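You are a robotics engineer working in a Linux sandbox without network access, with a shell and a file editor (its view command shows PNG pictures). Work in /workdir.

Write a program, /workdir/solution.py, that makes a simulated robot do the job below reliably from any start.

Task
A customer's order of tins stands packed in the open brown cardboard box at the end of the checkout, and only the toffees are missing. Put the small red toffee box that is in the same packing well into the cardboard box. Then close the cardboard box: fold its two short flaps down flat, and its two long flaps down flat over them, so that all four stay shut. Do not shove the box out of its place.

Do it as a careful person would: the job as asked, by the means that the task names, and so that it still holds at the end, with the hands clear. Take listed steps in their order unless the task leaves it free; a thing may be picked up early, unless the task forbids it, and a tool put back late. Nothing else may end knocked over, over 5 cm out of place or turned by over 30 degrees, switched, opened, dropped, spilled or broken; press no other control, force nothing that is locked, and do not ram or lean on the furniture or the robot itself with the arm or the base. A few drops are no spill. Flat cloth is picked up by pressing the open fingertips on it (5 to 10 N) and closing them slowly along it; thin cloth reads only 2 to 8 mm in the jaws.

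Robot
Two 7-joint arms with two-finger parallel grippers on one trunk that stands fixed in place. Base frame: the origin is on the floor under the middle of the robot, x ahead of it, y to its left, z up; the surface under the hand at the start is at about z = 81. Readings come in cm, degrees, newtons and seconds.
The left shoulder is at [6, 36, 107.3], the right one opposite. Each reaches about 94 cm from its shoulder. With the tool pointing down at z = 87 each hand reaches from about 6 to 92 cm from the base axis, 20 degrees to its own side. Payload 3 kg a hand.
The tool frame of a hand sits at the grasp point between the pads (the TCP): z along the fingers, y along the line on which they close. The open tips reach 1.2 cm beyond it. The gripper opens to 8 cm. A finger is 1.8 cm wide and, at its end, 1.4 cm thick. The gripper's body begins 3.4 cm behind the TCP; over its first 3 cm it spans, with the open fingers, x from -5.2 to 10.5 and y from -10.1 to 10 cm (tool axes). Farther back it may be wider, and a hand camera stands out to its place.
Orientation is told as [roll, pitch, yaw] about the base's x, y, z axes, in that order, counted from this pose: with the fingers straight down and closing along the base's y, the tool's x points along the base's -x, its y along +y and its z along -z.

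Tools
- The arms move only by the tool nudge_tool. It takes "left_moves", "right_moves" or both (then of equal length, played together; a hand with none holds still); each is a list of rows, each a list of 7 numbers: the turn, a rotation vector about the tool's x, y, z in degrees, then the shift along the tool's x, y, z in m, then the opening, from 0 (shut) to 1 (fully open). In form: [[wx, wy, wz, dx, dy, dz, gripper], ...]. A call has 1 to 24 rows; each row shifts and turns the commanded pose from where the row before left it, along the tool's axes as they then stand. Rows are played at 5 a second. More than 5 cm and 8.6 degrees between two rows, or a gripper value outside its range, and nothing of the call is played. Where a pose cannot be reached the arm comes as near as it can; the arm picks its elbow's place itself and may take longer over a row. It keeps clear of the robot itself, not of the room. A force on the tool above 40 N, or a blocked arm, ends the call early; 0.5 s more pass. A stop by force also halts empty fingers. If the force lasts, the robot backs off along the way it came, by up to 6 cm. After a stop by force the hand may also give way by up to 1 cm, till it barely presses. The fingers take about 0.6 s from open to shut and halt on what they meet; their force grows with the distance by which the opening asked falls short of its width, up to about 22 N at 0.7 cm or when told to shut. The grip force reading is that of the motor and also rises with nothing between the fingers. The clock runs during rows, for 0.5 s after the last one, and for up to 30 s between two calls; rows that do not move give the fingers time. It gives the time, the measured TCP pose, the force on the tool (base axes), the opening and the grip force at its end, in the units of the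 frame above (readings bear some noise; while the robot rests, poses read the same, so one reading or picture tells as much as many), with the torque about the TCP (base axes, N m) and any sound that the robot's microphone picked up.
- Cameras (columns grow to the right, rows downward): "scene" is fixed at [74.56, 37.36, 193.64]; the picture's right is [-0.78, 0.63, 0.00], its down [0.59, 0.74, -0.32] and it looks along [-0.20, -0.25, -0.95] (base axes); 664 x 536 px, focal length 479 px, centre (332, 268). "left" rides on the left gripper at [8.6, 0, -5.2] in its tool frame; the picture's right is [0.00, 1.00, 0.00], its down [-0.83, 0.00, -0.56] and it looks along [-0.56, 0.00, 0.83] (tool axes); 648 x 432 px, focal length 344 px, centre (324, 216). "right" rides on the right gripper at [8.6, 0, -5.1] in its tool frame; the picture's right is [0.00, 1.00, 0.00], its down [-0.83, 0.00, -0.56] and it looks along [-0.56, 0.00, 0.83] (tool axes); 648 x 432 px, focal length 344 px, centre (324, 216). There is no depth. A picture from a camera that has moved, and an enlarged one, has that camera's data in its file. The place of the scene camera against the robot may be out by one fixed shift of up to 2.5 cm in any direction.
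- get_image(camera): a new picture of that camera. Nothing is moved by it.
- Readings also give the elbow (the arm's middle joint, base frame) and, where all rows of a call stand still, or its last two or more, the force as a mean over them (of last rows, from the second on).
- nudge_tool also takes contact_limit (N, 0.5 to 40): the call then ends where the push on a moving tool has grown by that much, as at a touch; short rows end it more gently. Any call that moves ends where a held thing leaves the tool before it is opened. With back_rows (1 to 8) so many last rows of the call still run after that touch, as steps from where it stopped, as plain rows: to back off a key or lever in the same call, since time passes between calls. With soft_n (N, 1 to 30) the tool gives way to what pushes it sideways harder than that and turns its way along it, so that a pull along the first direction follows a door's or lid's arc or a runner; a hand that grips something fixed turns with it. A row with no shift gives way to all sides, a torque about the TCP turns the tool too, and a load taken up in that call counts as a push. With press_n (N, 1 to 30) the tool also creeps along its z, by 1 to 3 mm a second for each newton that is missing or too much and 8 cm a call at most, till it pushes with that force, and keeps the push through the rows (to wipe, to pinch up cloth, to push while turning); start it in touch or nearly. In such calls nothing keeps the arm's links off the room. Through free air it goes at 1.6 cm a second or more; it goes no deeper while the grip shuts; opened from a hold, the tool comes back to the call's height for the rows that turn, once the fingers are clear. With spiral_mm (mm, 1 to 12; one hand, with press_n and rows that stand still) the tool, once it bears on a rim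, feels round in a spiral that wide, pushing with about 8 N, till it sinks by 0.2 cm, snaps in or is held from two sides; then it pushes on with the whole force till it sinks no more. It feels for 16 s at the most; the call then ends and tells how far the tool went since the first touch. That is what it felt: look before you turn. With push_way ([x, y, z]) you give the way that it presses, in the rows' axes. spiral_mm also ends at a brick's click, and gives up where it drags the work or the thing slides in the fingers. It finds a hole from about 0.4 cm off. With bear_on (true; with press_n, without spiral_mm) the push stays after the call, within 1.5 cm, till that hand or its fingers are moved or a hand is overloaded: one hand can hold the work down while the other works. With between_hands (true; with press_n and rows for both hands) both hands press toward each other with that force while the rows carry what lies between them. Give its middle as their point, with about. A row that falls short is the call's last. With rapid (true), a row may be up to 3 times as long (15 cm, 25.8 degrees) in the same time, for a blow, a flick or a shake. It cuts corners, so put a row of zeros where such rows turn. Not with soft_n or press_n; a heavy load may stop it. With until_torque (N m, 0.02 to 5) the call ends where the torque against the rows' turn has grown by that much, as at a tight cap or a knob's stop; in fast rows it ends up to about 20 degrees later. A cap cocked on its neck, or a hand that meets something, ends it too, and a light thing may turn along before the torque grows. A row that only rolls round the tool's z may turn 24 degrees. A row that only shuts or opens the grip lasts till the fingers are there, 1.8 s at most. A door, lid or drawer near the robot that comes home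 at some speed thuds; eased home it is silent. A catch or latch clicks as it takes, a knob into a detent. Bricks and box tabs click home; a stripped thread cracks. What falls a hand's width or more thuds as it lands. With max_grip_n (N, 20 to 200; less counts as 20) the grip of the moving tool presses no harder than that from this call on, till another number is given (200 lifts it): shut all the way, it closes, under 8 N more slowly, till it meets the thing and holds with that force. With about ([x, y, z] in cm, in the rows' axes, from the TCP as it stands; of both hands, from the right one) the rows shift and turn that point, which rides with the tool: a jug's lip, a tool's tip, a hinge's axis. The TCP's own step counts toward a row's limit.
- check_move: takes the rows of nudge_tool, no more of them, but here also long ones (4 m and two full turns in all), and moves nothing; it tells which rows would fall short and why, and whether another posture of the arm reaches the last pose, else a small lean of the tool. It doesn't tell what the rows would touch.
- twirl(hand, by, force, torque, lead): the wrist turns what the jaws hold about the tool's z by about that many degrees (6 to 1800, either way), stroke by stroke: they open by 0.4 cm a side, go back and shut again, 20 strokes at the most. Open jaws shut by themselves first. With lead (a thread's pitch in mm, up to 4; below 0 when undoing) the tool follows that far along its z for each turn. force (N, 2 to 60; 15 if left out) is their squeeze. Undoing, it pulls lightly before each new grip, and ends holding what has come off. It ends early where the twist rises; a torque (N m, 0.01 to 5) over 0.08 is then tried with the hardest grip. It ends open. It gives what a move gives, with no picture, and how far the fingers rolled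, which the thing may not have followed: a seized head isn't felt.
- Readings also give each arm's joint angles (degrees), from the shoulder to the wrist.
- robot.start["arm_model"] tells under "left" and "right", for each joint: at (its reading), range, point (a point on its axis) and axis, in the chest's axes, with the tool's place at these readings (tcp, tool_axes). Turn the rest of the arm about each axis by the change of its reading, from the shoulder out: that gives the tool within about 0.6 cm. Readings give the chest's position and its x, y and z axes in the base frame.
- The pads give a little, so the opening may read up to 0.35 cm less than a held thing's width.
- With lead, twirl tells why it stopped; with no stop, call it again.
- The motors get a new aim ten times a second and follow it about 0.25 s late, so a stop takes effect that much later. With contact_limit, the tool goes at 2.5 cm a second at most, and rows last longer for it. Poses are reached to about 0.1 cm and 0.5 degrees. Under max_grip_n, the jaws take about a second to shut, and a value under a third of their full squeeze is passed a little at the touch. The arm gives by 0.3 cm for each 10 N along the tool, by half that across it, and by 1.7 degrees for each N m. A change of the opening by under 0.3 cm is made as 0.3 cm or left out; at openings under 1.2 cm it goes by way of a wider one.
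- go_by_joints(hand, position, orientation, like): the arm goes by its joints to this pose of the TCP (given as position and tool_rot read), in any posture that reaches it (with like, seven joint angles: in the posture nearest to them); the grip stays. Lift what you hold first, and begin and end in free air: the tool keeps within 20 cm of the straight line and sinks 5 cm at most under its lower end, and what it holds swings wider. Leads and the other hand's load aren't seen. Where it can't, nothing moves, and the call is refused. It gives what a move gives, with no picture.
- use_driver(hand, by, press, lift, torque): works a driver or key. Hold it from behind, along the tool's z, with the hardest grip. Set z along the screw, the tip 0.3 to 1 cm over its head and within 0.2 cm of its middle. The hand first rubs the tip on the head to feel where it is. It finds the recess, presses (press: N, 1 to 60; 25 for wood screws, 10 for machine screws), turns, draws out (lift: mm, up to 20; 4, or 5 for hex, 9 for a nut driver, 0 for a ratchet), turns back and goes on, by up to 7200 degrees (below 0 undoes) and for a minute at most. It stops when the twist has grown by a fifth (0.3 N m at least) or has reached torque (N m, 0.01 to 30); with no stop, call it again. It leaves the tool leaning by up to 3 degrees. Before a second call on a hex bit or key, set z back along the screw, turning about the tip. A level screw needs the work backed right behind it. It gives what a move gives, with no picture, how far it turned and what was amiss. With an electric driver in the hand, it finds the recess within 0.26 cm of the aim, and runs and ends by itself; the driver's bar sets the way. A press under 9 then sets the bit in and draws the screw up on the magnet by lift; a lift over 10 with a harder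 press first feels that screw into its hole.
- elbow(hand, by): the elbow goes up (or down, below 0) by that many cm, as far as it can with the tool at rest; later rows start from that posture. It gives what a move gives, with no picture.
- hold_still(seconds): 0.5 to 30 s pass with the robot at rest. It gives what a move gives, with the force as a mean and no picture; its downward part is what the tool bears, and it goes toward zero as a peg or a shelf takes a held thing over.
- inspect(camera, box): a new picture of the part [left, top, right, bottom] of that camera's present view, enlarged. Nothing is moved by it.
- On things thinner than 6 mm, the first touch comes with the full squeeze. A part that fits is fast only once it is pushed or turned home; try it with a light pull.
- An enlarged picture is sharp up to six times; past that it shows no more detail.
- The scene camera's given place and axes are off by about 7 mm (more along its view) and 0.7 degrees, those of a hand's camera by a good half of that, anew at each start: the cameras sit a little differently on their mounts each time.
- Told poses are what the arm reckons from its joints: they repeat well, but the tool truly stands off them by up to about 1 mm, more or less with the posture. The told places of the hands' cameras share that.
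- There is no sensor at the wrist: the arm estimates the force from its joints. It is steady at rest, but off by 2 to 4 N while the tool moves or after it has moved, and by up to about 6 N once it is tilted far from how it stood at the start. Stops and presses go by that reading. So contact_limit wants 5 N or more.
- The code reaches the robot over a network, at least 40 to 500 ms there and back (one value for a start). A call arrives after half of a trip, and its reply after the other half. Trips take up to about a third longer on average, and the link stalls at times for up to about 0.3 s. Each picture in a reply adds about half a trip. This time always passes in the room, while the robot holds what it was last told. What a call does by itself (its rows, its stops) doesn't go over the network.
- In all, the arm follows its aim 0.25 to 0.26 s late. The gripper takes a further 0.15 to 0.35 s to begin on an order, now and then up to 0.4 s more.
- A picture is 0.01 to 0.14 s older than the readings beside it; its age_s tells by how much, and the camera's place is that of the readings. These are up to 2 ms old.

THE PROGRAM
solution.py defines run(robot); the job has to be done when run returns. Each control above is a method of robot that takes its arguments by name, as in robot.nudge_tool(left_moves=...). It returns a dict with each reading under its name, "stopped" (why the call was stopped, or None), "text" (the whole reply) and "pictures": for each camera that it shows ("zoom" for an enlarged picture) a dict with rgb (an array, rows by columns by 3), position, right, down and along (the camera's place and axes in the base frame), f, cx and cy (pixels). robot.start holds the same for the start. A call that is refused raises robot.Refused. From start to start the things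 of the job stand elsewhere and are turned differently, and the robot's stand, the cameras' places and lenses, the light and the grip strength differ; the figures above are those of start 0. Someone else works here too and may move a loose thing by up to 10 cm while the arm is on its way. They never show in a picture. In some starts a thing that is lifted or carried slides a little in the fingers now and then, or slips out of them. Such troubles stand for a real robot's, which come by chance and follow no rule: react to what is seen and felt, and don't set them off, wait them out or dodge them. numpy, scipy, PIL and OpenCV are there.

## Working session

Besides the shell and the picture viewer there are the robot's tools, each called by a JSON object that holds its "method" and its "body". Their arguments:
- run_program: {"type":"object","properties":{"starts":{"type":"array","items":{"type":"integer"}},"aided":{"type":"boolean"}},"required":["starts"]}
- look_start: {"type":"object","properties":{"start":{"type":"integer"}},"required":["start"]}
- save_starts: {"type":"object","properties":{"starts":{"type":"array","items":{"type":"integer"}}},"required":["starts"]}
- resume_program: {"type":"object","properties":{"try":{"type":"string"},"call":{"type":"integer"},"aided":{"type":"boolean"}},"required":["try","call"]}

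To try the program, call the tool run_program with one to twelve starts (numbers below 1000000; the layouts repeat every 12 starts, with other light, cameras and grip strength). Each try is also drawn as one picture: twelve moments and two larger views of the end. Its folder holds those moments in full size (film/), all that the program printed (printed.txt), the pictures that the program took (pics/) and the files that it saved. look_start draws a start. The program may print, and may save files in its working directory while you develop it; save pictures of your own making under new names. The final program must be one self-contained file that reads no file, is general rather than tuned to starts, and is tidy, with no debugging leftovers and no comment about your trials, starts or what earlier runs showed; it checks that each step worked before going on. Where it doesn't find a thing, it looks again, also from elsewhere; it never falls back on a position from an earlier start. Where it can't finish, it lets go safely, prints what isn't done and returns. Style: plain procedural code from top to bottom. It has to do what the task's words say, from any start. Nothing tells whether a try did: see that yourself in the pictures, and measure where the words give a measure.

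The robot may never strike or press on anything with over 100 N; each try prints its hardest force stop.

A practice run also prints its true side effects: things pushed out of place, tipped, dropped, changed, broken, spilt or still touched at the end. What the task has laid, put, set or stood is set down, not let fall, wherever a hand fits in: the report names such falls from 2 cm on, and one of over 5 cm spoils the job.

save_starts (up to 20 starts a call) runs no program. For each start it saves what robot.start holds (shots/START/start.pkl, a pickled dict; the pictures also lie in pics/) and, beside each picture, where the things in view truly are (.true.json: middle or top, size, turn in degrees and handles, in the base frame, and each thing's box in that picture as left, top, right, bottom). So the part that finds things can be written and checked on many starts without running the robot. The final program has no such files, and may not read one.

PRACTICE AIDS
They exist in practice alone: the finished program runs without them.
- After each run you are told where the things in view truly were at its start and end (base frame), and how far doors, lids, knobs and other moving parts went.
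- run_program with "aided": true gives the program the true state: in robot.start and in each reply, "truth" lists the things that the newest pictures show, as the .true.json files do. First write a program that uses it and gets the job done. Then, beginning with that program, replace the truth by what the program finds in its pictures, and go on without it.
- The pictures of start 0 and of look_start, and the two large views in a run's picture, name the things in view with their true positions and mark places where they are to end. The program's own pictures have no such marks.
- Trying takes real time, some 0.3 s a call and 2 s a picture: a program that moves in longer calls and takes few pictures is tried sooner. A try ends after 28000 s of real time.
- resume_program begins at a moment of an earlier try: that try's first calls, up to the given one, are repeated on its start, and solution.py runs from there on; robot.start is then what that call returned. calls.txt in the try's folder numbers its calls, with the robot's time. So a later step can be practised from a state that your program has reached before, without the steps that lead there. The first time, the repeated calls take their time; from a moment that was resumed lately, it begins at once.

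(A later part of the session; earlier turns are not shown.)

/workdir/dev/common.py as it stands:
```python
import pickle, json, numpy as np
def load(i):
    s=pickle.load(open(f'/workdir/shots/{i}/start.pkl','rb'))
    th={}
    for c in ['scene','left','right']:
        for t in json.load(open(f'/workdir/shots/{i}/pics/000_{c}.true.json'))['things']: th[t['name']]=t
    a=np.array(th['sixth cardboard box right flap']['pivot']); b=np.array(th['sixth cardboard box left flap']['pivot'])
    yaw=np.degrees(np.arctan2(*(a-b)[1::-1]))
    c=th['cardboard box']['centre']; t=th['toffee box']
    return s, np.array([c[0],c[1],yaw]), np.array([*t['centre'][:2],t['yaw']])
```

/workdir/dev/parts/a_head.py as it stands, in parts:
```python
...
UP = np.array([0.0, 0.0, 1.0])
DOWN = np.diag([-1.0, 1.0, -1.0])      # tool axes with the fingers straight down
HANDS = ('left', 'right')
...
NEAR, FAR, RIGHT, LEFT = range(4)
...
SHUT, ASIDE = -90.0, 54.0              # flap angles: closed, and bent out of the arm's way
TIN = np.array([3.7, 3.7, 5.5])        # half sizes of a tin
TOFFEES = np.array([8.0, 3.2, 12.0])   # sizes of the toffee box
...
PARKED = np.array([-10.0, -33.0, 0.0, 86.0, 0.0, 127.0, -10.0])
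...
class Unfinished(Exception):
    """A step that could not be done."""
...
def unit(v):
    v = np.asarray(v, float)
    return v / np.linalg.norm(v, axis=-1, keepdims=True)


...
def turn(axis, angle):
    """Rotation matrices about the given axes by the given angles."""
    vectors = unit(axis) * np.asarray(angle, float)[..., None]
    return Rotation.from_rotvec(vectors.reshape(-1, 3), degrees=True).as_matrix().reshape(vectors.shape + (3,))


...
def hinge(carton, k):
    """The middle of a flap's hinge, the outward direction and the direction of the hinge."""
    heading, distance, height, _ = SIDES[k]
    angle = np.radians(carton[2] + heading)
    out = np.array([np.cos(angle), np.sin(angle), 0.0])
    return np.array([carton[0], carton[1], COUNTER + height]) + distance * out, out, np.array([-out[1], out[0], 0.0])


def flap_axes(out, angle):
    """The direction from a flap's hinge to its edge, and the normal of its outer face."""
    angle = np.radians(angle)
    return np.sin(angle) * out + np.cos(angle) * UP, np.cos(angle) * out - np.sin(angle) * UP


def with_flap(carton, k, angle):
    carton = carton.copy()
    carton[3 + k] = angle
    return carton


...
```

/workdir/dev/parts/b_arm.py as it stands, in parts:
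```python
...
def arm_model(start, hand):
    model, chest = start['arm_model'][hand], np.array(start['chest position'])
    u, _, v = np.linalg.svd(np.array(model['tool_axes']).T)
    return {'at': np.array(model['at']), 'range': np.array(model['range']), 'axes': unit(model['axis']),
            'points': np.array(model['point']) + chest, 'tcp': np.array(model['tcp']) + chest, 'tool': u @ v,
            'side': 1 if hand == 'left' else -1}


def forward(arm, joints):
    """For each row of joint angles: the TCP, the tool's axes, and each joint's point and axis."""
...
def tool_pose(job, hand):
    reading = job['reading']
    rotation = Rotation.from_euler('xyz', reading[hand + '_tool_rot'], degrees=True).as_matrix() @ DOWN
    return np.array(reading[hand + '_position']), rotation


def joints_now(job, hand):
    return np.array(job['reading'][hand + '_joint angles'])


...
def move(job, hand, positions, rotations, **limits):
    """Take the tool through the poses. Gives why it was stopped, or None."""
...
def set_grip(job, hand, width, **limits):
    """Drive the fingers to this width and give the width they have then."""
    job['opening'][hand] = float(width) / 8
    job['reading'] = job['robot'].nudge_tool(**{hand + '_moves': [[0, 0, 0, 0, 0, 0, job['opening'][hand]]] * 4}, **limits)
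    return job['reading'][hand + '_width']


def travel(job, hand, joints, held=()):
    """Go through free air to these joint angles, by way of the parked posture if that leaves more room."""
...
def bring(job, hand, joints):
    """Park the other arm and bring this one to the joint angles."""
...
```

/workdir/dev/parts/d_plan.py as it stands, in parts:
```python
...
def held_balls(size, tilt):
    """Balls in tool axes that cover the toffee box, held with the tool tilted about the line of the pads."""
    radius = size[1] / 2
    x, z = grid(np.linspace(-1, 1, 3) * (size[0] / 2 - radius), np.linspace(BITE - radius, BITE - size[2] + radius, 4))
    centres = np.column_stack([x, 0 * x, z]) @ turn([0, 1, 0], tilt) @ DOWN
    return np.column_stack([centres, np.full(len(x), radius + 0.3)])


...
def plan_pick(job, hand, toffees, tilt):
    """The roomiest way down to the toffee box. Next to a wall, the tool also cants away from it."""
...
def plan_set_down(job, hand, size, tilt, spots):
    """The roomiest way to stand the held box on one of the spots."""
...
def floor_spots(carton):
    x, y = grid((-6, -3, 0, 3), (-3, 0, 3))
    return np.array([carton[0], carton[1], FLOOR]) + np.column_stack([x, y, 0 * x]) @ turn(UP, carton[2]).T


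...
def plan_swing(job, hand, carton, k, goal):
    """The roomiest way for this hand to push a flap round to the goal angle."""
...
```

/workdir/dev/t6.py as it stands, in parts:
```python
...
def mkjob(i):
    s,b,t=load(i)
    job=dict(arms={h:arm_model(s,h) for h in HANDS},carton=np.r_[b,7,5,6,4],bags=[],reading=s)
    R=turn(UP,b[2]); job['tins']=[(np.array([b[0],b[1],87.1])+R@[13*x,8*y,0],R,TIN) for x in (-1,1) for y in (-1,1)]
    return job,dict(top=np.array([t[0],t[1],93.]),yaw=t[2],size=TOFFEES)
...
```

```bash
cd /workdir; cat > dev/parts/z_dev.py <<'E'
# ---------------------------------------------------------------- DEV
np.set_printoptions(precision=1, suppress=True, linewidth=200)
def true_state(job):
    T = {t['name']: t for t in job['reading'].get('truth', [])}
    if 'cardboard box' not in T: return None, None
    b = T['cardboard box']; n = 'sixth cardboard box %s flap'
    try:
        d = np.array(T[n % 'right']['pivot']) - T[n % 'left']['pivot']
        c = np.array([*b['centre'][:2], np.degrees(np.arctan2(d[1], d[0]))] + [T[n % k]['now'] for k in ('left', 'right', 'front', 'back')])
    except KeyError:
        c = None
    return c, T.get('toffee box')
def note(job, tag, hand=None, *more):
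    r = job['reading']; c, t = true_state(job)
    s = f"[{r['t']:.0f}] {tag}"
    if hand: s += f" {hand[0]} {np.array(r[hand + '_position'])} F{np.array(r[hand + '_wrist_force'])} w{r[hand + '_width']} g{r[hand + '_grip_force']}"
    if c is not None: s += f" | C{c}"
    if t: s += f" T{t['centre']} y{t['yaw']} t{t['tilt']}"
    if r['stopped']: s += ' STOP:' + r['stopped'][:110]
    for k in r:
        if 'sound' in k or 'heard' in k or 'short' in k: s += f' {k}={r[k]}'
    print(s, *more)
def brief(plan): return {k: (round(float(v), 1) if not isinstance(v, str) else v) for k, v in plan.items() if np.ndim(v) == 0}
E
cat > dev/parts/c_truth.py <<'E'
def see_carton(job):
    c, _ = true_state(job)
    job['carton'] = c
    R = turn(UP, c[2])
    job['tins'] = [(np.array([c[0], c[1], 87.1]) + R @ [13 * x, 8 * y, 0], R, TIN) for x in (-1, 1) for y in (-1, 1)]
def see_toffees(job):
    _, t = true_state(job)
    return dict(top=np.array([*t['centre'][:2], t['foot_top_z'][1]]), yaw=t['yaw'], size=TOFFEES, tilt=t['tilt'])


E
cat > dev/parts/e_job0.py <<'E'
# ---------------------------------------------------------------- the job

def swing(job, k, goal):
    plan = max((plan_swing(job, hand, job['carton'], k, goal) for hand in HANDS), key=lambda p: p['score'])
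    if plan['room'] < 1.2 and k == FAR:
        side = LEFT if plan['hand'] == 'left' else RIGHT
        swing(job, side, ASIDE)
        plan = plan_swing(job, plan['hand'], job['carton'], k, goal)
    hand, P, R = plan['hand'], plan['positions'], plan['rotations']
    note(job, f'swing {k} {goal}', None, brief(plan))  # DEV
    bring(job, hand, plan['joints'])
    note(job, ' at', hand, np.abs(joints_now(job, hand) - plan['joints']).max())  # DEV
    set_grip(job, hand, 0)
    move(job, hand, P[:4], R[:4])
    move(job, hand, P[4:5], R[4:5], contact_limit=7)
    note(job, ' in', hand)  # DEV
    move(job, hand, P[5:8], R[5:8], contact_limit=10)
    note(job, ' arc0', hand)  # DEV
    move(job, hand, P[8:-6], R[8:-6], contact_limit=10)
    note(job, ' arc', hand)  # DEV
    if goal == SHUT:
        move(job, hand, [P[-6], P[-6] - 1.2 * UP], [R[-6]] * 2, contact_limit=7)
    else:
        move(job, hand, P[-6:-5], R[-6:-5], contact_limit=10)
    note(job, ' end', hand, tool_pose(job, hand)[0] - P[-6])  # DEV
    move(job, hand, P[-5:], R[-5:])
    note(job, ' out', hand)  # DEV
    job['carton'] = with_flap(job['carton'], k, goal)


def pack(job):
    toffees = see_toffees(job)
    options = []
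    for hand, tilt in itertools.product(HANDS, (0, -18, 18)):
        pick = plan_pick(job, hand, toffees, tilt)
        if pick['room'] > 0:
            down = plan_set_down(job, hand, toffees['size'], tilt, floor_spots(job['carton']))
            options.append((min(pick['score'], down['score']) + 0.1 * (pick['score'] + down['score']) - 0.01 * abs(tilt), hand, tilt, pick, down))
    _, hand, tilt, pick, down = max(options, key=lambda o: o[0])
    note(job, f'pack {hand} {tilt}', None, brief(pick), brief(down))  # DEV
    bring(job, hand, pick['joints'])
    set_grip(job, hand, 8)
    note(job, ' over', hand)  # DEV
    P, R = pick['positions'], pick['rotations']
    move(job, hand, P[:-3], R[:-3])
    note(job, ' near', hand)  # DEV
    if np.linalg.norm(see_toffees(job)['top'] - toffees['top']) > 0.7:
        move(job, hand, P[:-3][::-1], R[:-3][::-1])
        return False
    move(job, hand, P[-3:], R[-3:], contact_limit=7)
    note(job, ' down', hand)  # DEV
    set_grip(job, hand, 0, max_grip_n=20)
    note(job, ' grip', hand)  # DEV
    if move(job, hand, P[::-1], R[::-1]) or job['reading'][hand + '_width'] < 2:
        note(job, ' LOST', hand, job['reading']['text'][-300:])  # DEV
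        job['reading'] = job['robot'].hold_still(seconds=2)
        note(job, ' LOST', hand)  # DEV
        raise Unfinished('lost')
    note(job, ' lifted', hand)  # DEV
    travel(job, hand, down['joints'], [held_balls(toffees['size'], tilt)])
    note(job, ' carried', hand, np.abs(joints_now(job, hand) - down['joints']).max())  # DEV
    P, R = down['positions'], down['rotations']
    move(job, hand, P[:-1], R[:-1])
    note(job, ' in', hand)  # DEV
    move(job, hand, [P[-1], P[-1] - 1.5 * UP], [R[-1]] * 2, contact_limit=6)
    note(job, ' set', hand, tool_pose(job, hand)[0] - P[-1])  # DEV
    set_grip(job, hand, 5.5)
    move(job, hand, P[:-1][::-1], R[:-1][::-1])
    note(job, ' out', hand)  # DEV
    return True


def run(robot):
    job = {'robot': robot, 'reading': robot.start, 'arms': {hand: arm_model(robot.start, hand) for hand in HANDS},
           'opening': {hand: 1.0 for hand in HANDS}, 'tins': [], 'bags': []}
    try:
        see_carton(job)
        note(job, 'start')  # DEV
        swing(job, NEAR, ASIDE)
        for _ in range(3):
            see_carton(job)
            if pack(job):
                break
        for k in (NEAR, FAR, RIGHT, LEFT):
            see_carton(job)
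            swing(job, k, SHUT)
        for hand in HANDS:
            travel(job, hand, PARKED)
    except Unfinished as why:
        print('Not done:', why)


E
cd dev/parts; cat a_head.py b_arm.py c_truth.py d_plan.py e_job0.py z_dev.py > ../../solution.py
```

```text
(no output)
```

{"method": "run_program", "body": {"starts": [0,9], "aided": true}}

```text
start 0: the program crashed; ended at 109 s after 41 calls; force stops 0; side effects: cage carton2 was pushed out of place; picture: runs/006_start0/film.png
truly, at the start (base frame, cm): toffee box middle [62.0, 2.0, 87.0], turned 153.0 degrees; cardboard box middle [66.1, 27.3, 92.3], turned 2.0 degrees; sixth cardboard box right flap middle [85.4, 28.0, 110.6], turned to 5.0 degrees (shut -90.0, open 60.0); sixth cardboard box left flap middle [46.6, 26.6, 110.5], turned to 7.0 degrees (shut -90.0, open 60.0); sixth cardboard box front flap middle [66.7, 12.9, 111.0], turned to 6.0 degrees (shut -90.0, open 60.0); sixth cardboard box back flap middle [65.6, 41.5, 111.0], turned to 4.0 degrees (shut -90.0, open 60.0)
truly, at the end (base frame, cm): toffee box middle [89.2, 27.8, 88.5], turned -178.0 degrees; cardboard box middle [89.1, 27.8, 93.2], turned 2.0 degrees; sixth cardboard box right flap middle [107.5, 28.5, 112.3], turned to 5.0 degrees (shut -90.0, open 60.0); sixth cardboard box left flap middle [64.6, 27.0, 108.2], turned to 47.0 degrees (shut -90.0, open 60.0); sixth cardboard box front flap middle [88.7, 13.4, 111.8], turned to 6.0 degrees (shut -90.0, open 60.0); sixth cardboard box back flap middle [87.6, 47.1, 108.9], turned to 55.5 degrees (shut -90.0, open 60.0); bean tin middle [76.0, 35.4, 87.4], turned 2.0 degrees
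truly, parts that move: sixth cardboard box right flap turns from -90 (shut) to 60 (open) degrees: 5 at the start, 5 to 5 on the way, 5 at the end; sixth cardboard box left flap turns from -90 (shut) to 60 (open) degrees: 7 at the start, 7 to 53.9 on the way, 47 at the end; sixth cardboard box front flap turns from -90 (shut) to 60 (open) degrees: 6 at the start, 6 to 6 on the way, 6 at the end; sixth cardboard box back flap turns from -90 (shut) to 60 (open) degrees: 4 at the start, 4 to 55.5 on the way, 55.5 at the end
8] F[-1.2 -1.  -0.4] w0.0 g15.8 | C[89.1 27.8  2.  46.9  5.   6.   4. ] T[89.2, 27.8, 88.5] y-178.0 t3
[90] swing 3 54.0 | C[89.1 27.8  2.  46.9  5.   6.   4. ] T[89.2, 27.8, 88.5] y-178.0 t3 {'hand': 'left', 'score': 2.0, 'room': 2.6, 'lean': 0.0, 'offset': 11.2, 'roll': 0.0, 'swivel': 0.0}
[93]  at l [ 77.5  38.1 130. ] F[-0.9 -1.6  0.4] w0.0 g15.8 | C[89.1 27.8  2.  46.9  5.   6.   4. ] T[89.2, 27.8, 88.5] y-178.0 t3 2.396737482014917
[99]  in l [ 77.5  38.  116.9] F[-0.4 -1.1  1.9] w0.0 g16.4 | C[89.1 27.8  2.  46.9  5.   6.   4. ] T[89.2, 27.8, 88.5] y-178.0 t3
[102]  arc0 l [ 77.3  43.7 116.2] F[ 0.4 -1.7 -1.2] w0.0 g15.9 | C[89.1 27.8  2.  46.9  5.   6.  21.3] T[89.2, 27.8, 88.5] y-178.0 t3
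[104]  arc l [ 77.1  47.8 113.7] F[ 0.1 -3.3 -1.4] w0.0 g16.3 | C[89.1 27.8  2.  46.9  5.   6.  46.4] T[89.2, 27.8, 88.5] y-178.0 t3
[106]  end l [ 77.1  48.9 112.4] F[-0.7 -2.4  0.4] w0.0 g16.3 | C[89.1 27.8  2.  46.9  5.   6.  55.4] T[89.2, 27.8, 88.5] y-178.0 t3 [-0.  0.  0.]
[108]  out l [ 77.3  48.8 129.9] F[-0.1 -0.9 -0.3] w0.0 g16.5 | C[89.1 27.8  2.  47.   5.   6.  55.5] T[89.2, 27.8, 88.5] y-178.0 t3
[108] swing 1 -90.0 | C[89.1 27.8  2.  47.   5.   6.  55.5] T[89.2, 27.8, 88.5] y-178.0 t3 {'hand': 'left', 'score': -inf, 'room': -inf, 'lean': 64.0, 'offset': -10.7, 'roll': 0.0, 'swivel': -35.0}
Traceback (most recent call last):
  File "solution.py", line 500, in run
    swing(job, k, SHUT)
    ~~~~~^^^^^^^^^^^^^^
  File "solution.py", line 425, in swing
    bring(job, hand, plan['joints'])
    ~~~~~^^^^^^^^^^^^^^^^^^^^^^^^^^^
  File "solution.py", line 284, in bring
    stopped = travel(job, other, PARKED) or travel(job, hand, joints)
                                            ~~~~~~^^^^^^^^^^^^^^^^^^^
  File "solution.py", line 275, in travel
    job['reading'] = job['robot'].go_by_joints(hand=hand, position=tcp[0].tolist(), orientation=angles.tolist(), like=goal.tolist())
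                     ~~~~~~~~~~~~~~~~~~~~~~~~~^^^^^^^^^^^^^^^^^^^^^^^^^^^^^^^^^^^^^^^^^^^^^^^^^^^^^^^^^^^^^^^^^^^^^^^^^^^^^^^^^^^^^^
Refused: it found no way there; nothing moved

start 9: the program crashed; ended at 52 s after 18 calls; force stops 0; side effects: toffee is still touched; picture: runs/006_start9/film.png
truly, at the start (base frame, cm): toffee box middle [65.7, -21.2, 87.0], turned 109.0 degrees; cardboard box middle [72.7, 1.0, 92.3], turned -4.0 degrees; sixth cardboard box right flap middle [92.0, -0.3, 110.6], turned to 5.0 degrees (shut -90.0, open 60.0); sixth cardboard box left flap middle [53.2, 2.3, 110.5], turned to 7.0 degrees (shut -90.0, open 60.0); sixth cardboard box front flap middle [71.7, -13.4, 111.0], turned to 6.0 degrees (shut -90.0, open 60.0); sixth cardboard box back flap middle [73.7, 15.1, 111.0], turned to 4.0 degrees (shut -90.0, open 60.0); folded carrier middle [51.6, -56.1, 108.9], turned -4.0 degrees; folded carrier middle [51.5, -58.0, 108.9], turned -4.0 degrees
truly, at the end (base frame, cm): toffee box middle [28.6, -40.3, 143.3], turned 0.0 degrees; cardboard box middle [72.7, 1.0, 92.3], turned -4.0 degrees; sixth cardboard box right flap middle [92.0, -0.3, 110.6], turned to 5.0 degrees (shut -90.0, open 60.0); sixth cardboard box left flap middle [48.5, 2.6, 107.8], turned to 54.0 degrees (shut -90.0, open 60.0); sixth cardboard box front flap middle [71.7, -13.4, 111.0], turned to 6.0 degrees (shut -90.0, open 60.0); sixth cardboard box back flap middle [73.7, 15.1, 111.0], turned to 4.0 degrees (shut -90.0, open 60.0)
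truly, parts that move: sixth cardboard box right flap turns from -90 (shut) to 60 (open) degrees: 5 at the start, 5 to 5 on the way, 5 at the end; sixth cardboard box left flap turns from -90 (shut) to 60 (open) degrees: 7 at the start, 7 to 54 on the way, 54 at the end; sixth cardboard box front flap turns from -90 (shut) to 60 (open) degrees: 6 at the start, 6 to 6 on the way, 6 at the end; sixth cardboard box back flap turns from -90 (shut) to 60 (open) degrees: 4 at the start, 4 to 4 on the way, 4 at the end
-4.   7.   5.   6.   4. ] T[65.7, -21.2, 87.0] y109.0 t0
[14]  arc0 r [ 51.2   2.5 115.7] F[0.9 0.3 2. ] w0.0 g16.4 | C[72.7  1.  -4.  22.4  5.   6.   4. ] T[65.7, -21.2, 87.0] y109.0 t0
[17]  arc r [ 47.3   2.8 113.1] F[ 0.8 -0.8  0.8] w0.0 g16.7 | C[72.7  1.  -4.  46.1  5.   6.   4. ] T[65.7, -21.2, 87.0] y109.0 t0
[18]  end r [ 46.3   2.8 111.8] F[ 1.6 -0.4 -0.2] w0.0 g17.3 | C[72.7  1.  -4.  54.   5.   6.   4. ] T[65.7, -21.2, 87.0] y109.0 t0 [ 0.  -0.  -0.1]
[21]  out r [ 46.3   2.9 130.1] F[ 1.3 -0.6 -0.2] w0.0 g16.8 | C[72.7  1.  -4.  54.   5.   6.   4. ] T[65.7, -21.2, 87.0] y109.0 t0
[21] pack right -18 | C[72.7  1.  -4.  54.   5.   6.   4. ] T[65.7, -21.2, 87.0] y109.0 t0 {'score': 2.9, 'room': 4.5, 'cant': 0.0, 'swivel': 60.0} {'score': 2.4, 'room': 2.3}
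[29]  over r [ 65.5 -24.9 133. ] F[ 0.2 -0.3  0.6] w8.01 g0.0 | C[72.7  1.  -4.  54.   5.   6.   4. ] T[65.7, -21.2, 87.0] y109.0 t0
[34]  near r [ 65.6 -22.4 100.2] F[1.1 0.5 0.1] w8.01 g0.0 | C[72.7  1.  -4.  54.   5.   6.   4. ] T[65.7, -21.2, 87.0] y109.0 t0
[38]  down r [ 65.7 -21.2  91.1] F[1.  0.7 1.7] w8.01 g0.1 | C[72.7  1.  -4.  54.   5.   6.   4. ] T[65.7, -21.2, 87.0] y109.0 t0
[41]  grip r [ 65.7 -21.2  91.2] F[1.1 1.2 2.1] w3.15 g20.6 | C[72.7  1.  -4.  54.   5.   6.   4. ] T[65.7, -21.2, 87.0] y109.0 t0
[48]  lifted r [ 65.2 -25.  133. ] F[ 1.7 -0.4 -1.7] w3.15 g21.4 | C[72.7  1.  -4.  54.   5.   6.   4. ] T[65.3, -25.0, 128.8] y109.0 t0
Traceback (most recent call last):
  File "solution.py", line 496, in run
    if pack(job):
       ~~~~^^^^^
  File "solution.py", line 474, in pack
    travel(job, hand, down['joints'], [held_balls(toffees['size'], tilt)])
    ~~~~~~^^^^^^^^^^^^^^^^^^^^^^^^^^^^^^^^^^^^^^^^^^^^^^^^^^^^^^^^^^^^^^^^
  File "solution.py", line 275, in travel
    job['reading'] = job['robot'].go_by_joints(hand=hand, position=tcp[0].tolist(), orientation=angles.tolist(), like=goal.tolist())
                     ~~~~~~~~~~~~~~~~~~~~~~~~~^^^^^^^^^^^^^^^^^^^^^^^^^^^^^^^^^^^^^^^^^^^^^^^^^^^^^^^^^^^^^^^^^^^^^^^^^^^^^^^^^^^^^^
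Refused: it found no way there; nothing moved
```

```bash
cd /workdir; head -22 runs/006_start0/printed.txt | cut -c1-330; cat runs/006_start0/calls.txt | tr '\n' ';'; echo;  cat runs/006_start9/calls.txt | tr '\n' ';'
```

```text
[0] start | C[66.1 27.3  2.1  7.   5.   6.   4. ] T[62.0, 2.0, 87.0] y153.0 t0
[0] swing 0 54.0 | C[66.1 27.3  2.1  7.   5.   6.   4. ] T[62.0, 2.0, 87.0] y153.0 t0 {'hand': 'left', 'score': 2.4, 'room': 2.7, 'lean': 0.0, 'offset': 0.0, 'roll': 0.0, 'swivel': 0.0}
[5]  at l [ 49.4  26.8 130. ] F[-0.1 -2.3 -0.3] w7.99 g0.0 | C[66.1 27.3  2.1  7.   5.   6.   4. ] T[62.0, 2.0, 87.0] y153.0 t0 0.723029701618227
[12]  in l [ 49.4  26.7 116.4] F[-1.4 -0.7  0. ] w0.0 g17.6 | C[66.1 27.3  2.1  7.   5.   6.   4. ] T[62.0, 2.0, 87.0] y153.0 t0
[15]  arc0 l [ 44.2  26.4 115.6] F[-0.2 -0.9  0.4] w0.0 g17.5 | C[66.1 27.3  2.1 21.7  5.   6.   4. ] T[62.0, 2.0, 87.0] y153.0 t0
[17]  arc l [ 40.2  26.3 113.1] F[ 1.2 -1.3 -0.2] w0.0 g17.3 | C[66.1 27.3  2.1 45.6  5.   6.   4. ] T[62.0, 2.0, 87.0] y153.0 t0
[19]  end l [ 39.2  26.3 111.9] F[-0.6 -1.3  0.2] w0.0 g17.8 | C[66.1 27.3  2.1 53.9  5.   6.   4. ] T[62.0, 2.0, 87.0] y153.0 t0 [-0.  0.  0.]
[21]  out l [ 39.3  26.4 129.9] F[ 0.8 -0.5  0.4] w0.0 g17.2 | C[66.1 27.3  2.1 53.9  5.   6.   4. ] T[62.0, 2.0, 87.0] y153.0 t0
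[21] pack left 18 | C[66.1 27.3  2.1 53.9  5.   6.   4. ] T[62.0, 2.0, 87.0] y153.0 t0 {'score': 2.7, 'room': 2.8, 'cant': 0.0, 'swivel': -60.0} {'score': 3.2, 'room': 3.2}
[30]  over l [ 62.1  -1.6 133. ] F[-0.5 -0.5 -0.1] w7.99 g0.1 | C[66.1 27.3  2.1 53.9  5.   6.   4. ] T[62.0, 2.0, 87.0] y153.0 t0
[35]  near l [ 62.1   0.7 100.2] F[-0.3 -0.3  0.1] w7.99 g0.1 | C[66.1 27.3  2.1 53.9  5.   6.   4. ] T[62.0, 2.0, 87.0] y153.0 t0
[39]  down l [61.9  1.9 91.2] F[-0.7 -2.2  0.7] w7.99 g0.0 | C[66.1 27.3  2.1 53.9  5.   6.   4. ] T[62.0, 2.0, 87.0] y153.0 t0
[41]  grip l [61.9  1.9 91.2] F[-1.5 -1.7  0.6] w3.14 g22.4 | C[66.1 27.3  2.1 53.9  5.   6.   4. ] T[61.9, 1.9, 87.0] y153.0 t0
[48]  lifted l [ 62.3  -1.5 132.9] F[ 0.6 -1.8 -2.8] w3.14 g22.4 | C[66.1 27.3  2.1 53.9  5.   6.   4. ] T[63.8, -2.6, 129.2] y154.0 t28
[54]  carried l [ 66.2  27.2 132.9] F[-1.4 -0.7 -0.5] w3.14 g21.8 | C[66.1 27.3  2.1 53.9  5.   6.   4. ] T[67.1, 27.1, 128.9] y-177.0 t14 3.9286556325842525
[61]  in l [66.  27.5 94.8] F[-0.9 -1.8 -1.2] w3.14 g22.0 | C[66.1 27.3  2.1 53.9  5.   6.   4. ] T[66.0, 27.5, 90.6] y-178.0 t0
[63]  set l [66.  27.3 91.7] F[-0.3 -1.4 -0.3] w3.14 g22.4 | C[66.1 27.3  2.1 53.9  5.   6.   4. ] T[66.0, 27.2, 87.6] y-178.0 t0 STOP:stopped in row 3 (left hand): the force on the tool changed by as much as was asked; the commanded pose now li [-0.  -0.  -0.1]
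[72]  out l [ 66.3  27.4 133. ] F[-0.1 -0.8 -1.4] w5.54 g0.0 | C[66.1 27.3  2.1 53.9  5.   6.   4. ] T[66.0, 27.2, 87.6] y-178.0 t0
[72] swing 0 -90.0 | C[66.1 27.3  2.1 53.9  5.   6.   4. ] T[66.0, 27.2, 87.6] y-178.0 t0 {'hand': 'left', 'score': 2.2, 'room': 2.3, 'lean': 0.0, 'offset': 0.0, 'roll': 270.0, 'swivel': 0.0}
[75]  at l [ 32.5  26.  130. ] F[ 0.7 -1.   0.9] w5.54 g0.0 | C[66.1 27.3  2.1 53.9  5.   6.   4. ] T[66.0, 27.2, 87.6] y-178.0 t0 0.2451980182150706
[82]  in l [ 32.5  26.1 110.6] F[ 1.  -1.6  0.9] w0.0 g16.2 | C[66.1 27.3  2.1 53.9  5.   6.   4. ] T[66.0, 27.2, 87.6] y-178.0 t0
[84]  arc0 l [ 34.7  26.2 110.8] F[-2.2 -1.6  1.1] w0.0 g16.4 | C[66.1 27.3  2.1 52.7  5.   6.   4. ] T[66.0, 27.2, 87.6] y-178.0 t0 STOP:stopped in row 2 (left hand): the force on the tool changed by as much as was asked; the commanded pose now li
1 2.5 s go_by_joints;2 4.8 s go_by_joints;3 7.9 s nudge_tool;4 9.9 s nudge_tool;5 11.9 s nudge_tool;6 14.7 s nudge_tool;7 17.3 s nudge_tool;8 18.6 s nudge_tool;9 21.2 s nudge_tool;10 27.5 s go_by_joints;11 29.7 s nudge_tool;12 35.1 s nudge_tool;13 39.3 s nudge_tool;14 41.4 s nudge_tool;15 46.8 s nudge_tool;16 48.5 s nudge_tool;17 51.4 s go_by_joints;18 53.9 s go_by_joints;19 59.4 s nudge_tool;20 60.6 s nudge_tool;21 62.8 s nudge_tool;22 64.7 s nudge_tool;23 70.1 s nudge_tool;24 71.7 s nudge_tool;25 75.3 s go_by_joints;26 77.4 s nudge_tool;27 79.4 s nudge_tool;28 82.0 s nudge_tool;29 83.9 s nudge_tool;30 85.2 s nudge_tool;31 86.2 s nudge_tool;32 90.3 s nudge_tool;33 93.4 s go_by_joints;34 94.8 s nudge_tool;35 96.8 s nudge_tool;36 98.8 s nudge_tool;37 101.7 s nudge_tool;38 104.3 s nudge_tool;39 105.6 s nudge_tool;40 108.3 s nudge_tool;
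1 2.2 s go_by_joints;2 4.8 s go_by_joints;3 7.0 s nudge_tool;4 9.2 s nudge_tool;5 11.3 s nudge_tool;6 14.2 s nudge_tool;7 16.9 s nudge_tool;8 18.3 s nudge_tool;9 21.0 s nudge_tool;10 26.6 s go_by_joints;11 28.7 s nudge_tool;12 34.1 s nudge_tool;13 38.5 s nudge_tool;14 40.7 s nudge_tool;15 46.3 s nudge_tool;16 48.1 s nudge_tool;17 51.5 s go_by_joints;
```

View /workdir/runs/006_start0/film.png

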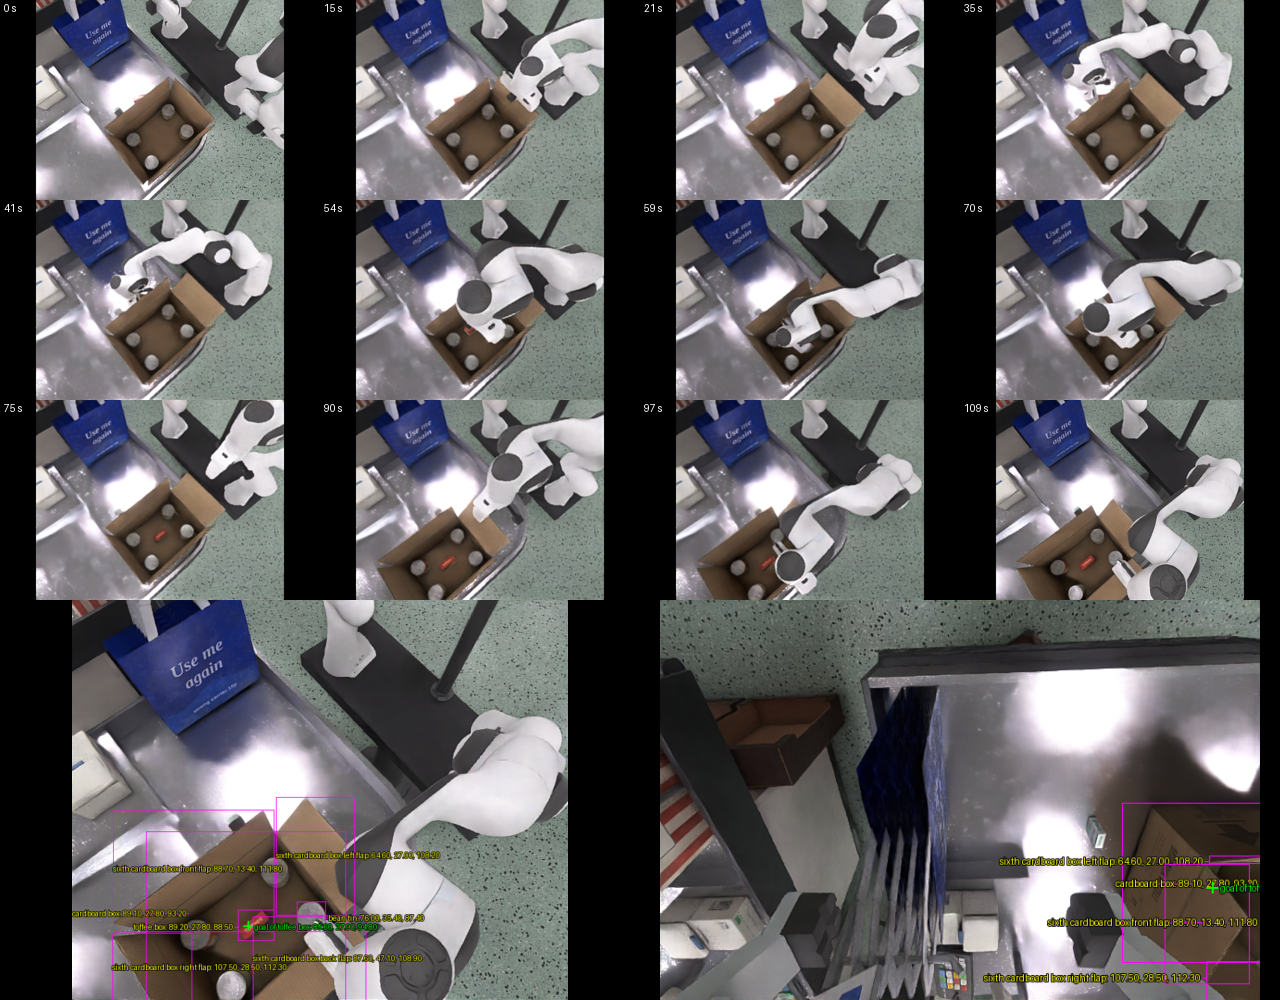

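```bash
cd /workdir; cat > dev/parts/x_probe.py <<'E'
def run(robot):
    import time
    job = {'robot': robot, 'reading': robot.start, 'arms': {hand: arm_model(robot.start, hand) for hand in HANDS},
           'opening': {hand: 0.0 for hand in HANDS}, 'tins': [], 'bags': []}
    see_carton(job); hand = 'right'; arm = job['arms'][hand]
    down = plan_set_down(job, hand, TOFFEES, -18, floor_spots(job['carton']))
    now = joints_now(job, hand); goal = down['joints']
    print(now, goal)
    tcp = forward(arm, np.linspace(now, goal, 9))[0]; print(tcp)
    def gj(q):
        tcp, tool, _, _ = forward(arm, q[None])
        angles = Rotation.from_matrix(tool[0] @ DOWN).as_euler('xyz', degrees=True)
        t = time.time()
        try:
            job['reading'] = robot.go_by_joints(hand=hand, position=tcp[0].tolist(), orientation=angles.tolist(), like=q.tolist())
            print('ok', job['reading']['t'], q, joints_now(job, hand), time.time() - t); return True
        except robot.Refused as e:
            print('refused', q, e, time.time() - t); return False
    if not gj(goal):
        for q in np.linspace(now, goal, 5)[1:]: gj(q)
E
cd dev/parts; cat a_head.py b_arm.py c_truth.py d_plan.py x_probe.py z_dev.py > ../../solution.py
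```

```text
(no output)
```

{"method": "resume_program", "body": {"try": "runs/006_start9", "call": 17, "aided": true}}

```text
start 9: the program ran to its end; ended at 59 s after 5 calls; force stops 0; side effects: toffee is still touched; picture: runs/007_start9/film.png
truly, at the start (base frame, cm): toffee box middle [65.7, -21.2, 87.0], turned 109.0 degrees; cardboard box middle [72.7, 1.0, 92.3], turned -4.0 degrees; sixth cardboard box right flap middle [92.0, -0.3, 110.6], turned to 5.0 degrees (shut -90.0, open 60.0); sixth cardboard box left flap middle [53.2, 2.3, 110.5], turned to 7.0 degrees (shut -90.0, open 60.0); sixth cardboard box front flap middle [71.7, -13.4, 111.0], turned to 6.0 degrees (shut -90.0, open 60.0); sixth cardboard box back flap middle [73.7, 15.1, 111.0], turned to 4.0 degrees (shut -90.0, open 60.0); folded carrier middle [51.6, -56.1, 108.9], turned -4.0 degrees; folded carrier middle [51.5, -58.0, 108.9], turned -4.0 degrees
truly, at the end (base frame, cm): toffee box middle [73.9, 4.6, 129.0], turned 57.0 degrees; cardboard box middle [72.7, 1.0, 92.3], turned -4.0 degrees; sixth cardboard box right flap middle [92.0, -0.3, 110.6], turned to 5.0 degrees (shut -90.0, open 60.0); sixth cardboard box left flap middle [48.5, 2.6, 107.8], turned to 54.0 degrees (shut -90.0, open 60.0); sixth cardboard box front flap middle [71.7, -13.4, 111.0], turned to 6.0 degrees (shut -90.0, open 60.0); sixth cardboard box back flap middle [73.7, 15.1, 111.0], turned to 4.0 degrees (shut -90.0, open 60.0)
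truly, parts that move: sixth cardboard box right flap turns from -90 (shut) to 60 (open) degrees: 5 at the start, 5 to 5 on the way, 5 at the end; sixth cardboard box left flap turns from -90 (shut) to 60 (open) degrees: 7 at the start, 7 to 54 on the way, 54 at the end; sixth cardboard box front flap turns from -90 (shut) to 60 (open) degrees: 6 at the start, 6 to 6 on the way, 6 at the end; sixth cardboard box back flap turns from -90 (shut) to 60 (open) degrees: 4 at the start, 4 to 4 on the way, 4 at the end
[-10.2 -33.    0.   86.    0.1 127.  -10.2] [ 44.4  35.2 -31.2  44.   30.3  73.8 -34.7]
[[ 29.8 -40.3 147.3]
 [ 37.6 -39.5 147.5]
 [ 45.4 -37.3 147.1]
 [ 52.8 -33.7 146.1]
 [ 59.5 -28.7 144.4]
 [ 65.2 -22.3 142.2]
 [ 69.6 -14.6 139.6]
 [ 72.3  -5.8 136.5]
 [ 72.9   4.  133. ]]
refused [ 44.4  35.2 -31.2  44.   30.3  73.8 -34.7] it found no way there; nothing moved 3.6981797218322754
ok 54.0 [  3.4 -15.9  -7.8  75.5   7.6 113.7 -16.3] [  3.2 -15.8  -7.7  75.4   7.8 113.8 -16.4] 6.719992160797119
ok 55.4 [ 17.1   1.1 -15.6  65.   15.2 100.4 -22.4] [  7.1   1.1  -5.3  65.   14.8 100.2 -22.5] 6.059510231018066
ok 57.1 [ 30.7  18.2 -23.4  54.5  22.7  87.1 -28.6] [ 28.8  18.4 -20.7  53.8  21.7  87.5 -28. ] 7.316685914993286
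ok 58.7 [ 44.4  35.2 -31.2  44.   30.3  73.8 -34.7] [ 43.3  34.9 -28.9  44.1  28.9  73.6 -34.4] 7.377680540084839
```

```bash
cd /workdir; cat > dev/t8.py <<'E'
exec(open('dev/t6.py').read().split("if __name__")[0])
best={0:'left',1:'left',2:'left',3:'left',4:'left',5:'left',6:'right',7:'right',8:'right',9:'right',10:'left',11:'left'}
for i in range(12):
    job,tof=mkjob(i); c=job['carton']; out=[]
    for a in (7,30,38,46,54):
        job['carton']=with_flap(c,NEAR,a)
        out.append([round(float(plan_set_down(job,best[i],TOFFEES,t,floor_spots(c))['room']),1) for t in (0,-18)])
    print(i,best[i],out)
s=load(0)[0]; cam=s['pictures']['scene']
def ray(c,u,v): return unit(np.array(c['along'])+(u-c['cx'])/c['f']*np.array(c['right'])+(v-c['cy'])/c['f']*np.array(c['down']))
def onz(c,u,v,z): d=ray(c,u,v); return np.array(c['position'])+d*(z-c['position'][2])/d[2]
print('pole',onz(cam,493,124,74.5),'platform',onz(cam,306,73,74),onz(cam,545,305,74))
E
python3 dev/t8.py
```

```text
0 left [[1.2, 2.6], [3.2, 3.5], [3.2, 3.5], [3.2, 3.5], [3.2, 3.5]]
1 left [[-0.2, 1.2], [3.2, 3.4], [3.2, 3.4], [3.2, 3.4], [3.2, 3.4]]
2 left [[0.6, 2.5], [3.2, 3.5], [3.2, 3.5], [3.2, 3.5], [3.2, 3.5]]
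3 left [[0.3, 2.5], [3.2, 3.4], [3.2, 3.5], [3.2, 3.5], [3.2, 3.5]]
4 left [[-0.5, 0.8], [3.0, 3.1], [3.0, 3.5], [3.0, 3.5], [3.0, 3.5]]
5 left [[-1.2, -0.1], [2.4, 2.8], [3.2, 3.0], [3.2, 3.0], [3.2, 3.0]]
6 right [[-0.2, 0.8], [2.3, 2.8], [3.2, 2.8], [3.2, 2.8], [3.2, 2.8]]
7 right [[0.2, 1.9], [3.1, 3.1], [3.1, 3.5], [3.1, 3.5], [3.1, 3.5]]
8 right [[0.7, 2.6], [3.2, 3.5], [3.2, 3.5], [3.2, 3.5], [3.2, 3.5]]
9 right [[-3.0, -1.7], [-0.4, 1.0], [1.1, 1.2], [2.0, 2.3], [3.0, 2.3]]
10 left [[0.1, 1.7], [3.2, 3.5], [3.2, 3.5], [3.2, 3.5], [3.2, 3.5]]
11 left [[0.7, 2.6], [3.2, 3.5], [3.2, 3.5], [3.2, 3.5], [3.2, 3.5]]
pole [-15.3   0.5  74.5] platform [ 15.9 -48.5  74. ] [12.7 47.7 74. ]
```

```bash
cd /workdir; cat > dev/t9.py <<'E'
exec(open('dev/t6.py').read().split("if __name__")[0])
def project(cam,P):
    d=P-cam['position']; z=d@cam['along']
    return np.stack([cam['cx']+cam['f']*(d@cam['right'])/z,cam['cy']+cam['f']*(d@cam['down'])/z],-1)
def quads(c):
    out=[]
    for k,(_,_,h,half) in enumerate(SIDES):
        p,o,a=hinge(c,k); sp,_=flap_axes(o,c[3+k])
        for v in (-UP*h,sp*FLAP): out.append([p-a*half,p+a*half,p+a*half+v,p-a*half+v])
    return np.array(out)
H=np.zeros((400,400,3),np.float32)
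rows=[]
for i in range(32):
    s,b,t=load(i); c=np.r_[b,7,5,6,4]
    for n in ('left','right'):
        cam=s['pictures'][n]; im=cv2.GaussianBlur(cam['rgb'].astype(np.float32),(0,0),1.0)+4
        m=np.zeros(im.shape[:2],np.uint8)
        for q in project(cam,quads(c)): cv2.fillConvexPoly(m,q.astype(np.int32),1)
        inn=cv2.erode(m,np.ones((15,15)))>0; out=cv2.dilate(m,np.ones((15,15)))==0; inn[300:]=False
        L=np.log(im); a=L[...,0]-L[...,1]; bb=L[...,1]-L[...,2]
        tm=np.zeros_like(m); R=turn(UP,t[2]); cs=np.array([[x*3.6,y*1.3,0] for x,y in [(-1,-1),(1,-1),(1,1),(-1,1)]])@R.T+[t[0],t[1],93]
        cv2.fillConvexPoly(tm,project(cam,cs).astype(np.int32),1); tm=(tm>0)&(m==0)
        g=im[320:400,90:180] ; 
        f=lambda M:(np.round(np.median(a[M]),2),np.round(np.median(bb[M]),2)) if M.sum()>20 else None
        if n=='right' and i<16: print(i,n,'card',*f(inn),'out',*f(out),'toff',*(f(tm) or ()))
        for ch,M in enumerate((out,inn,tm)):
            h=np.histogram2d(bb[M],a[M],400,[[-1,1.5],[-1,1.5]])[0]; H[...,ch]+=h
H=np.log1p(H); H=(H/H.max((0,1))*255).astype(np.uint8)
H=cv2.resize(H,(800,800))
for v in (-.5,0,.5,1): x=int((v+1)*320); cv2.line(H,(x,0),(x,799),(90,90,90)); cv2.line(H,(0,x),(799,x),(90,90,90))
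cv2.imwrite('dev/a.png',H)
E
python3 dev/t9.py
```

```text
0 right card 0.22 0.28 out 0.01 -0.04 toff 0.79 0.11
1 right card 0.24 0.25 out 0.03 -0.05 toff 0.76 0.09
2 right card 0.27 0.26 out 0.06 -0.03 toff 0.64 0.03
3 right card 0.15 0.26 out -0.06 -0.06 toff 0.63 0.07
4 right card 0.11 0.18 out -0.09 -0.11 toff 0.5 -0.05
5 right card 0.24 0.24 out 0.04 -0.05 toff 0.89 0.09
6 right card 0.24 0.2 out 0.02 -0.09 toff 0.61 -0.02
7 right card 0.26 0.25 out 0.03 -0.05 toff 0.88 0.08
8 right card 0.28 0.27 out 0.04 -0.03 toff 0.75 0.08
9 right card 0.2 0.24 out -0.02 -0.07 toff 0.84 0.1
10 right card 0.14 0.22 out -0.04 -0.08 toff 0.78 0.06
11 right card 0.22 0.26 out 0.01 -0.06 toff 0.85 0.1
12 right card 0.26 0.27 out 0.06 -0.05 toff 0.81 0.08
13 right card 0.26 0.27 out 0.06 -0.01 toff 0.78 0.12
14 right card 0.21 0.24 out 0.01 -0.05 toff 0.61 0.07
15 right card 0.22 0.3 out 0.01 -0.01 toff 0.83 0.12
```

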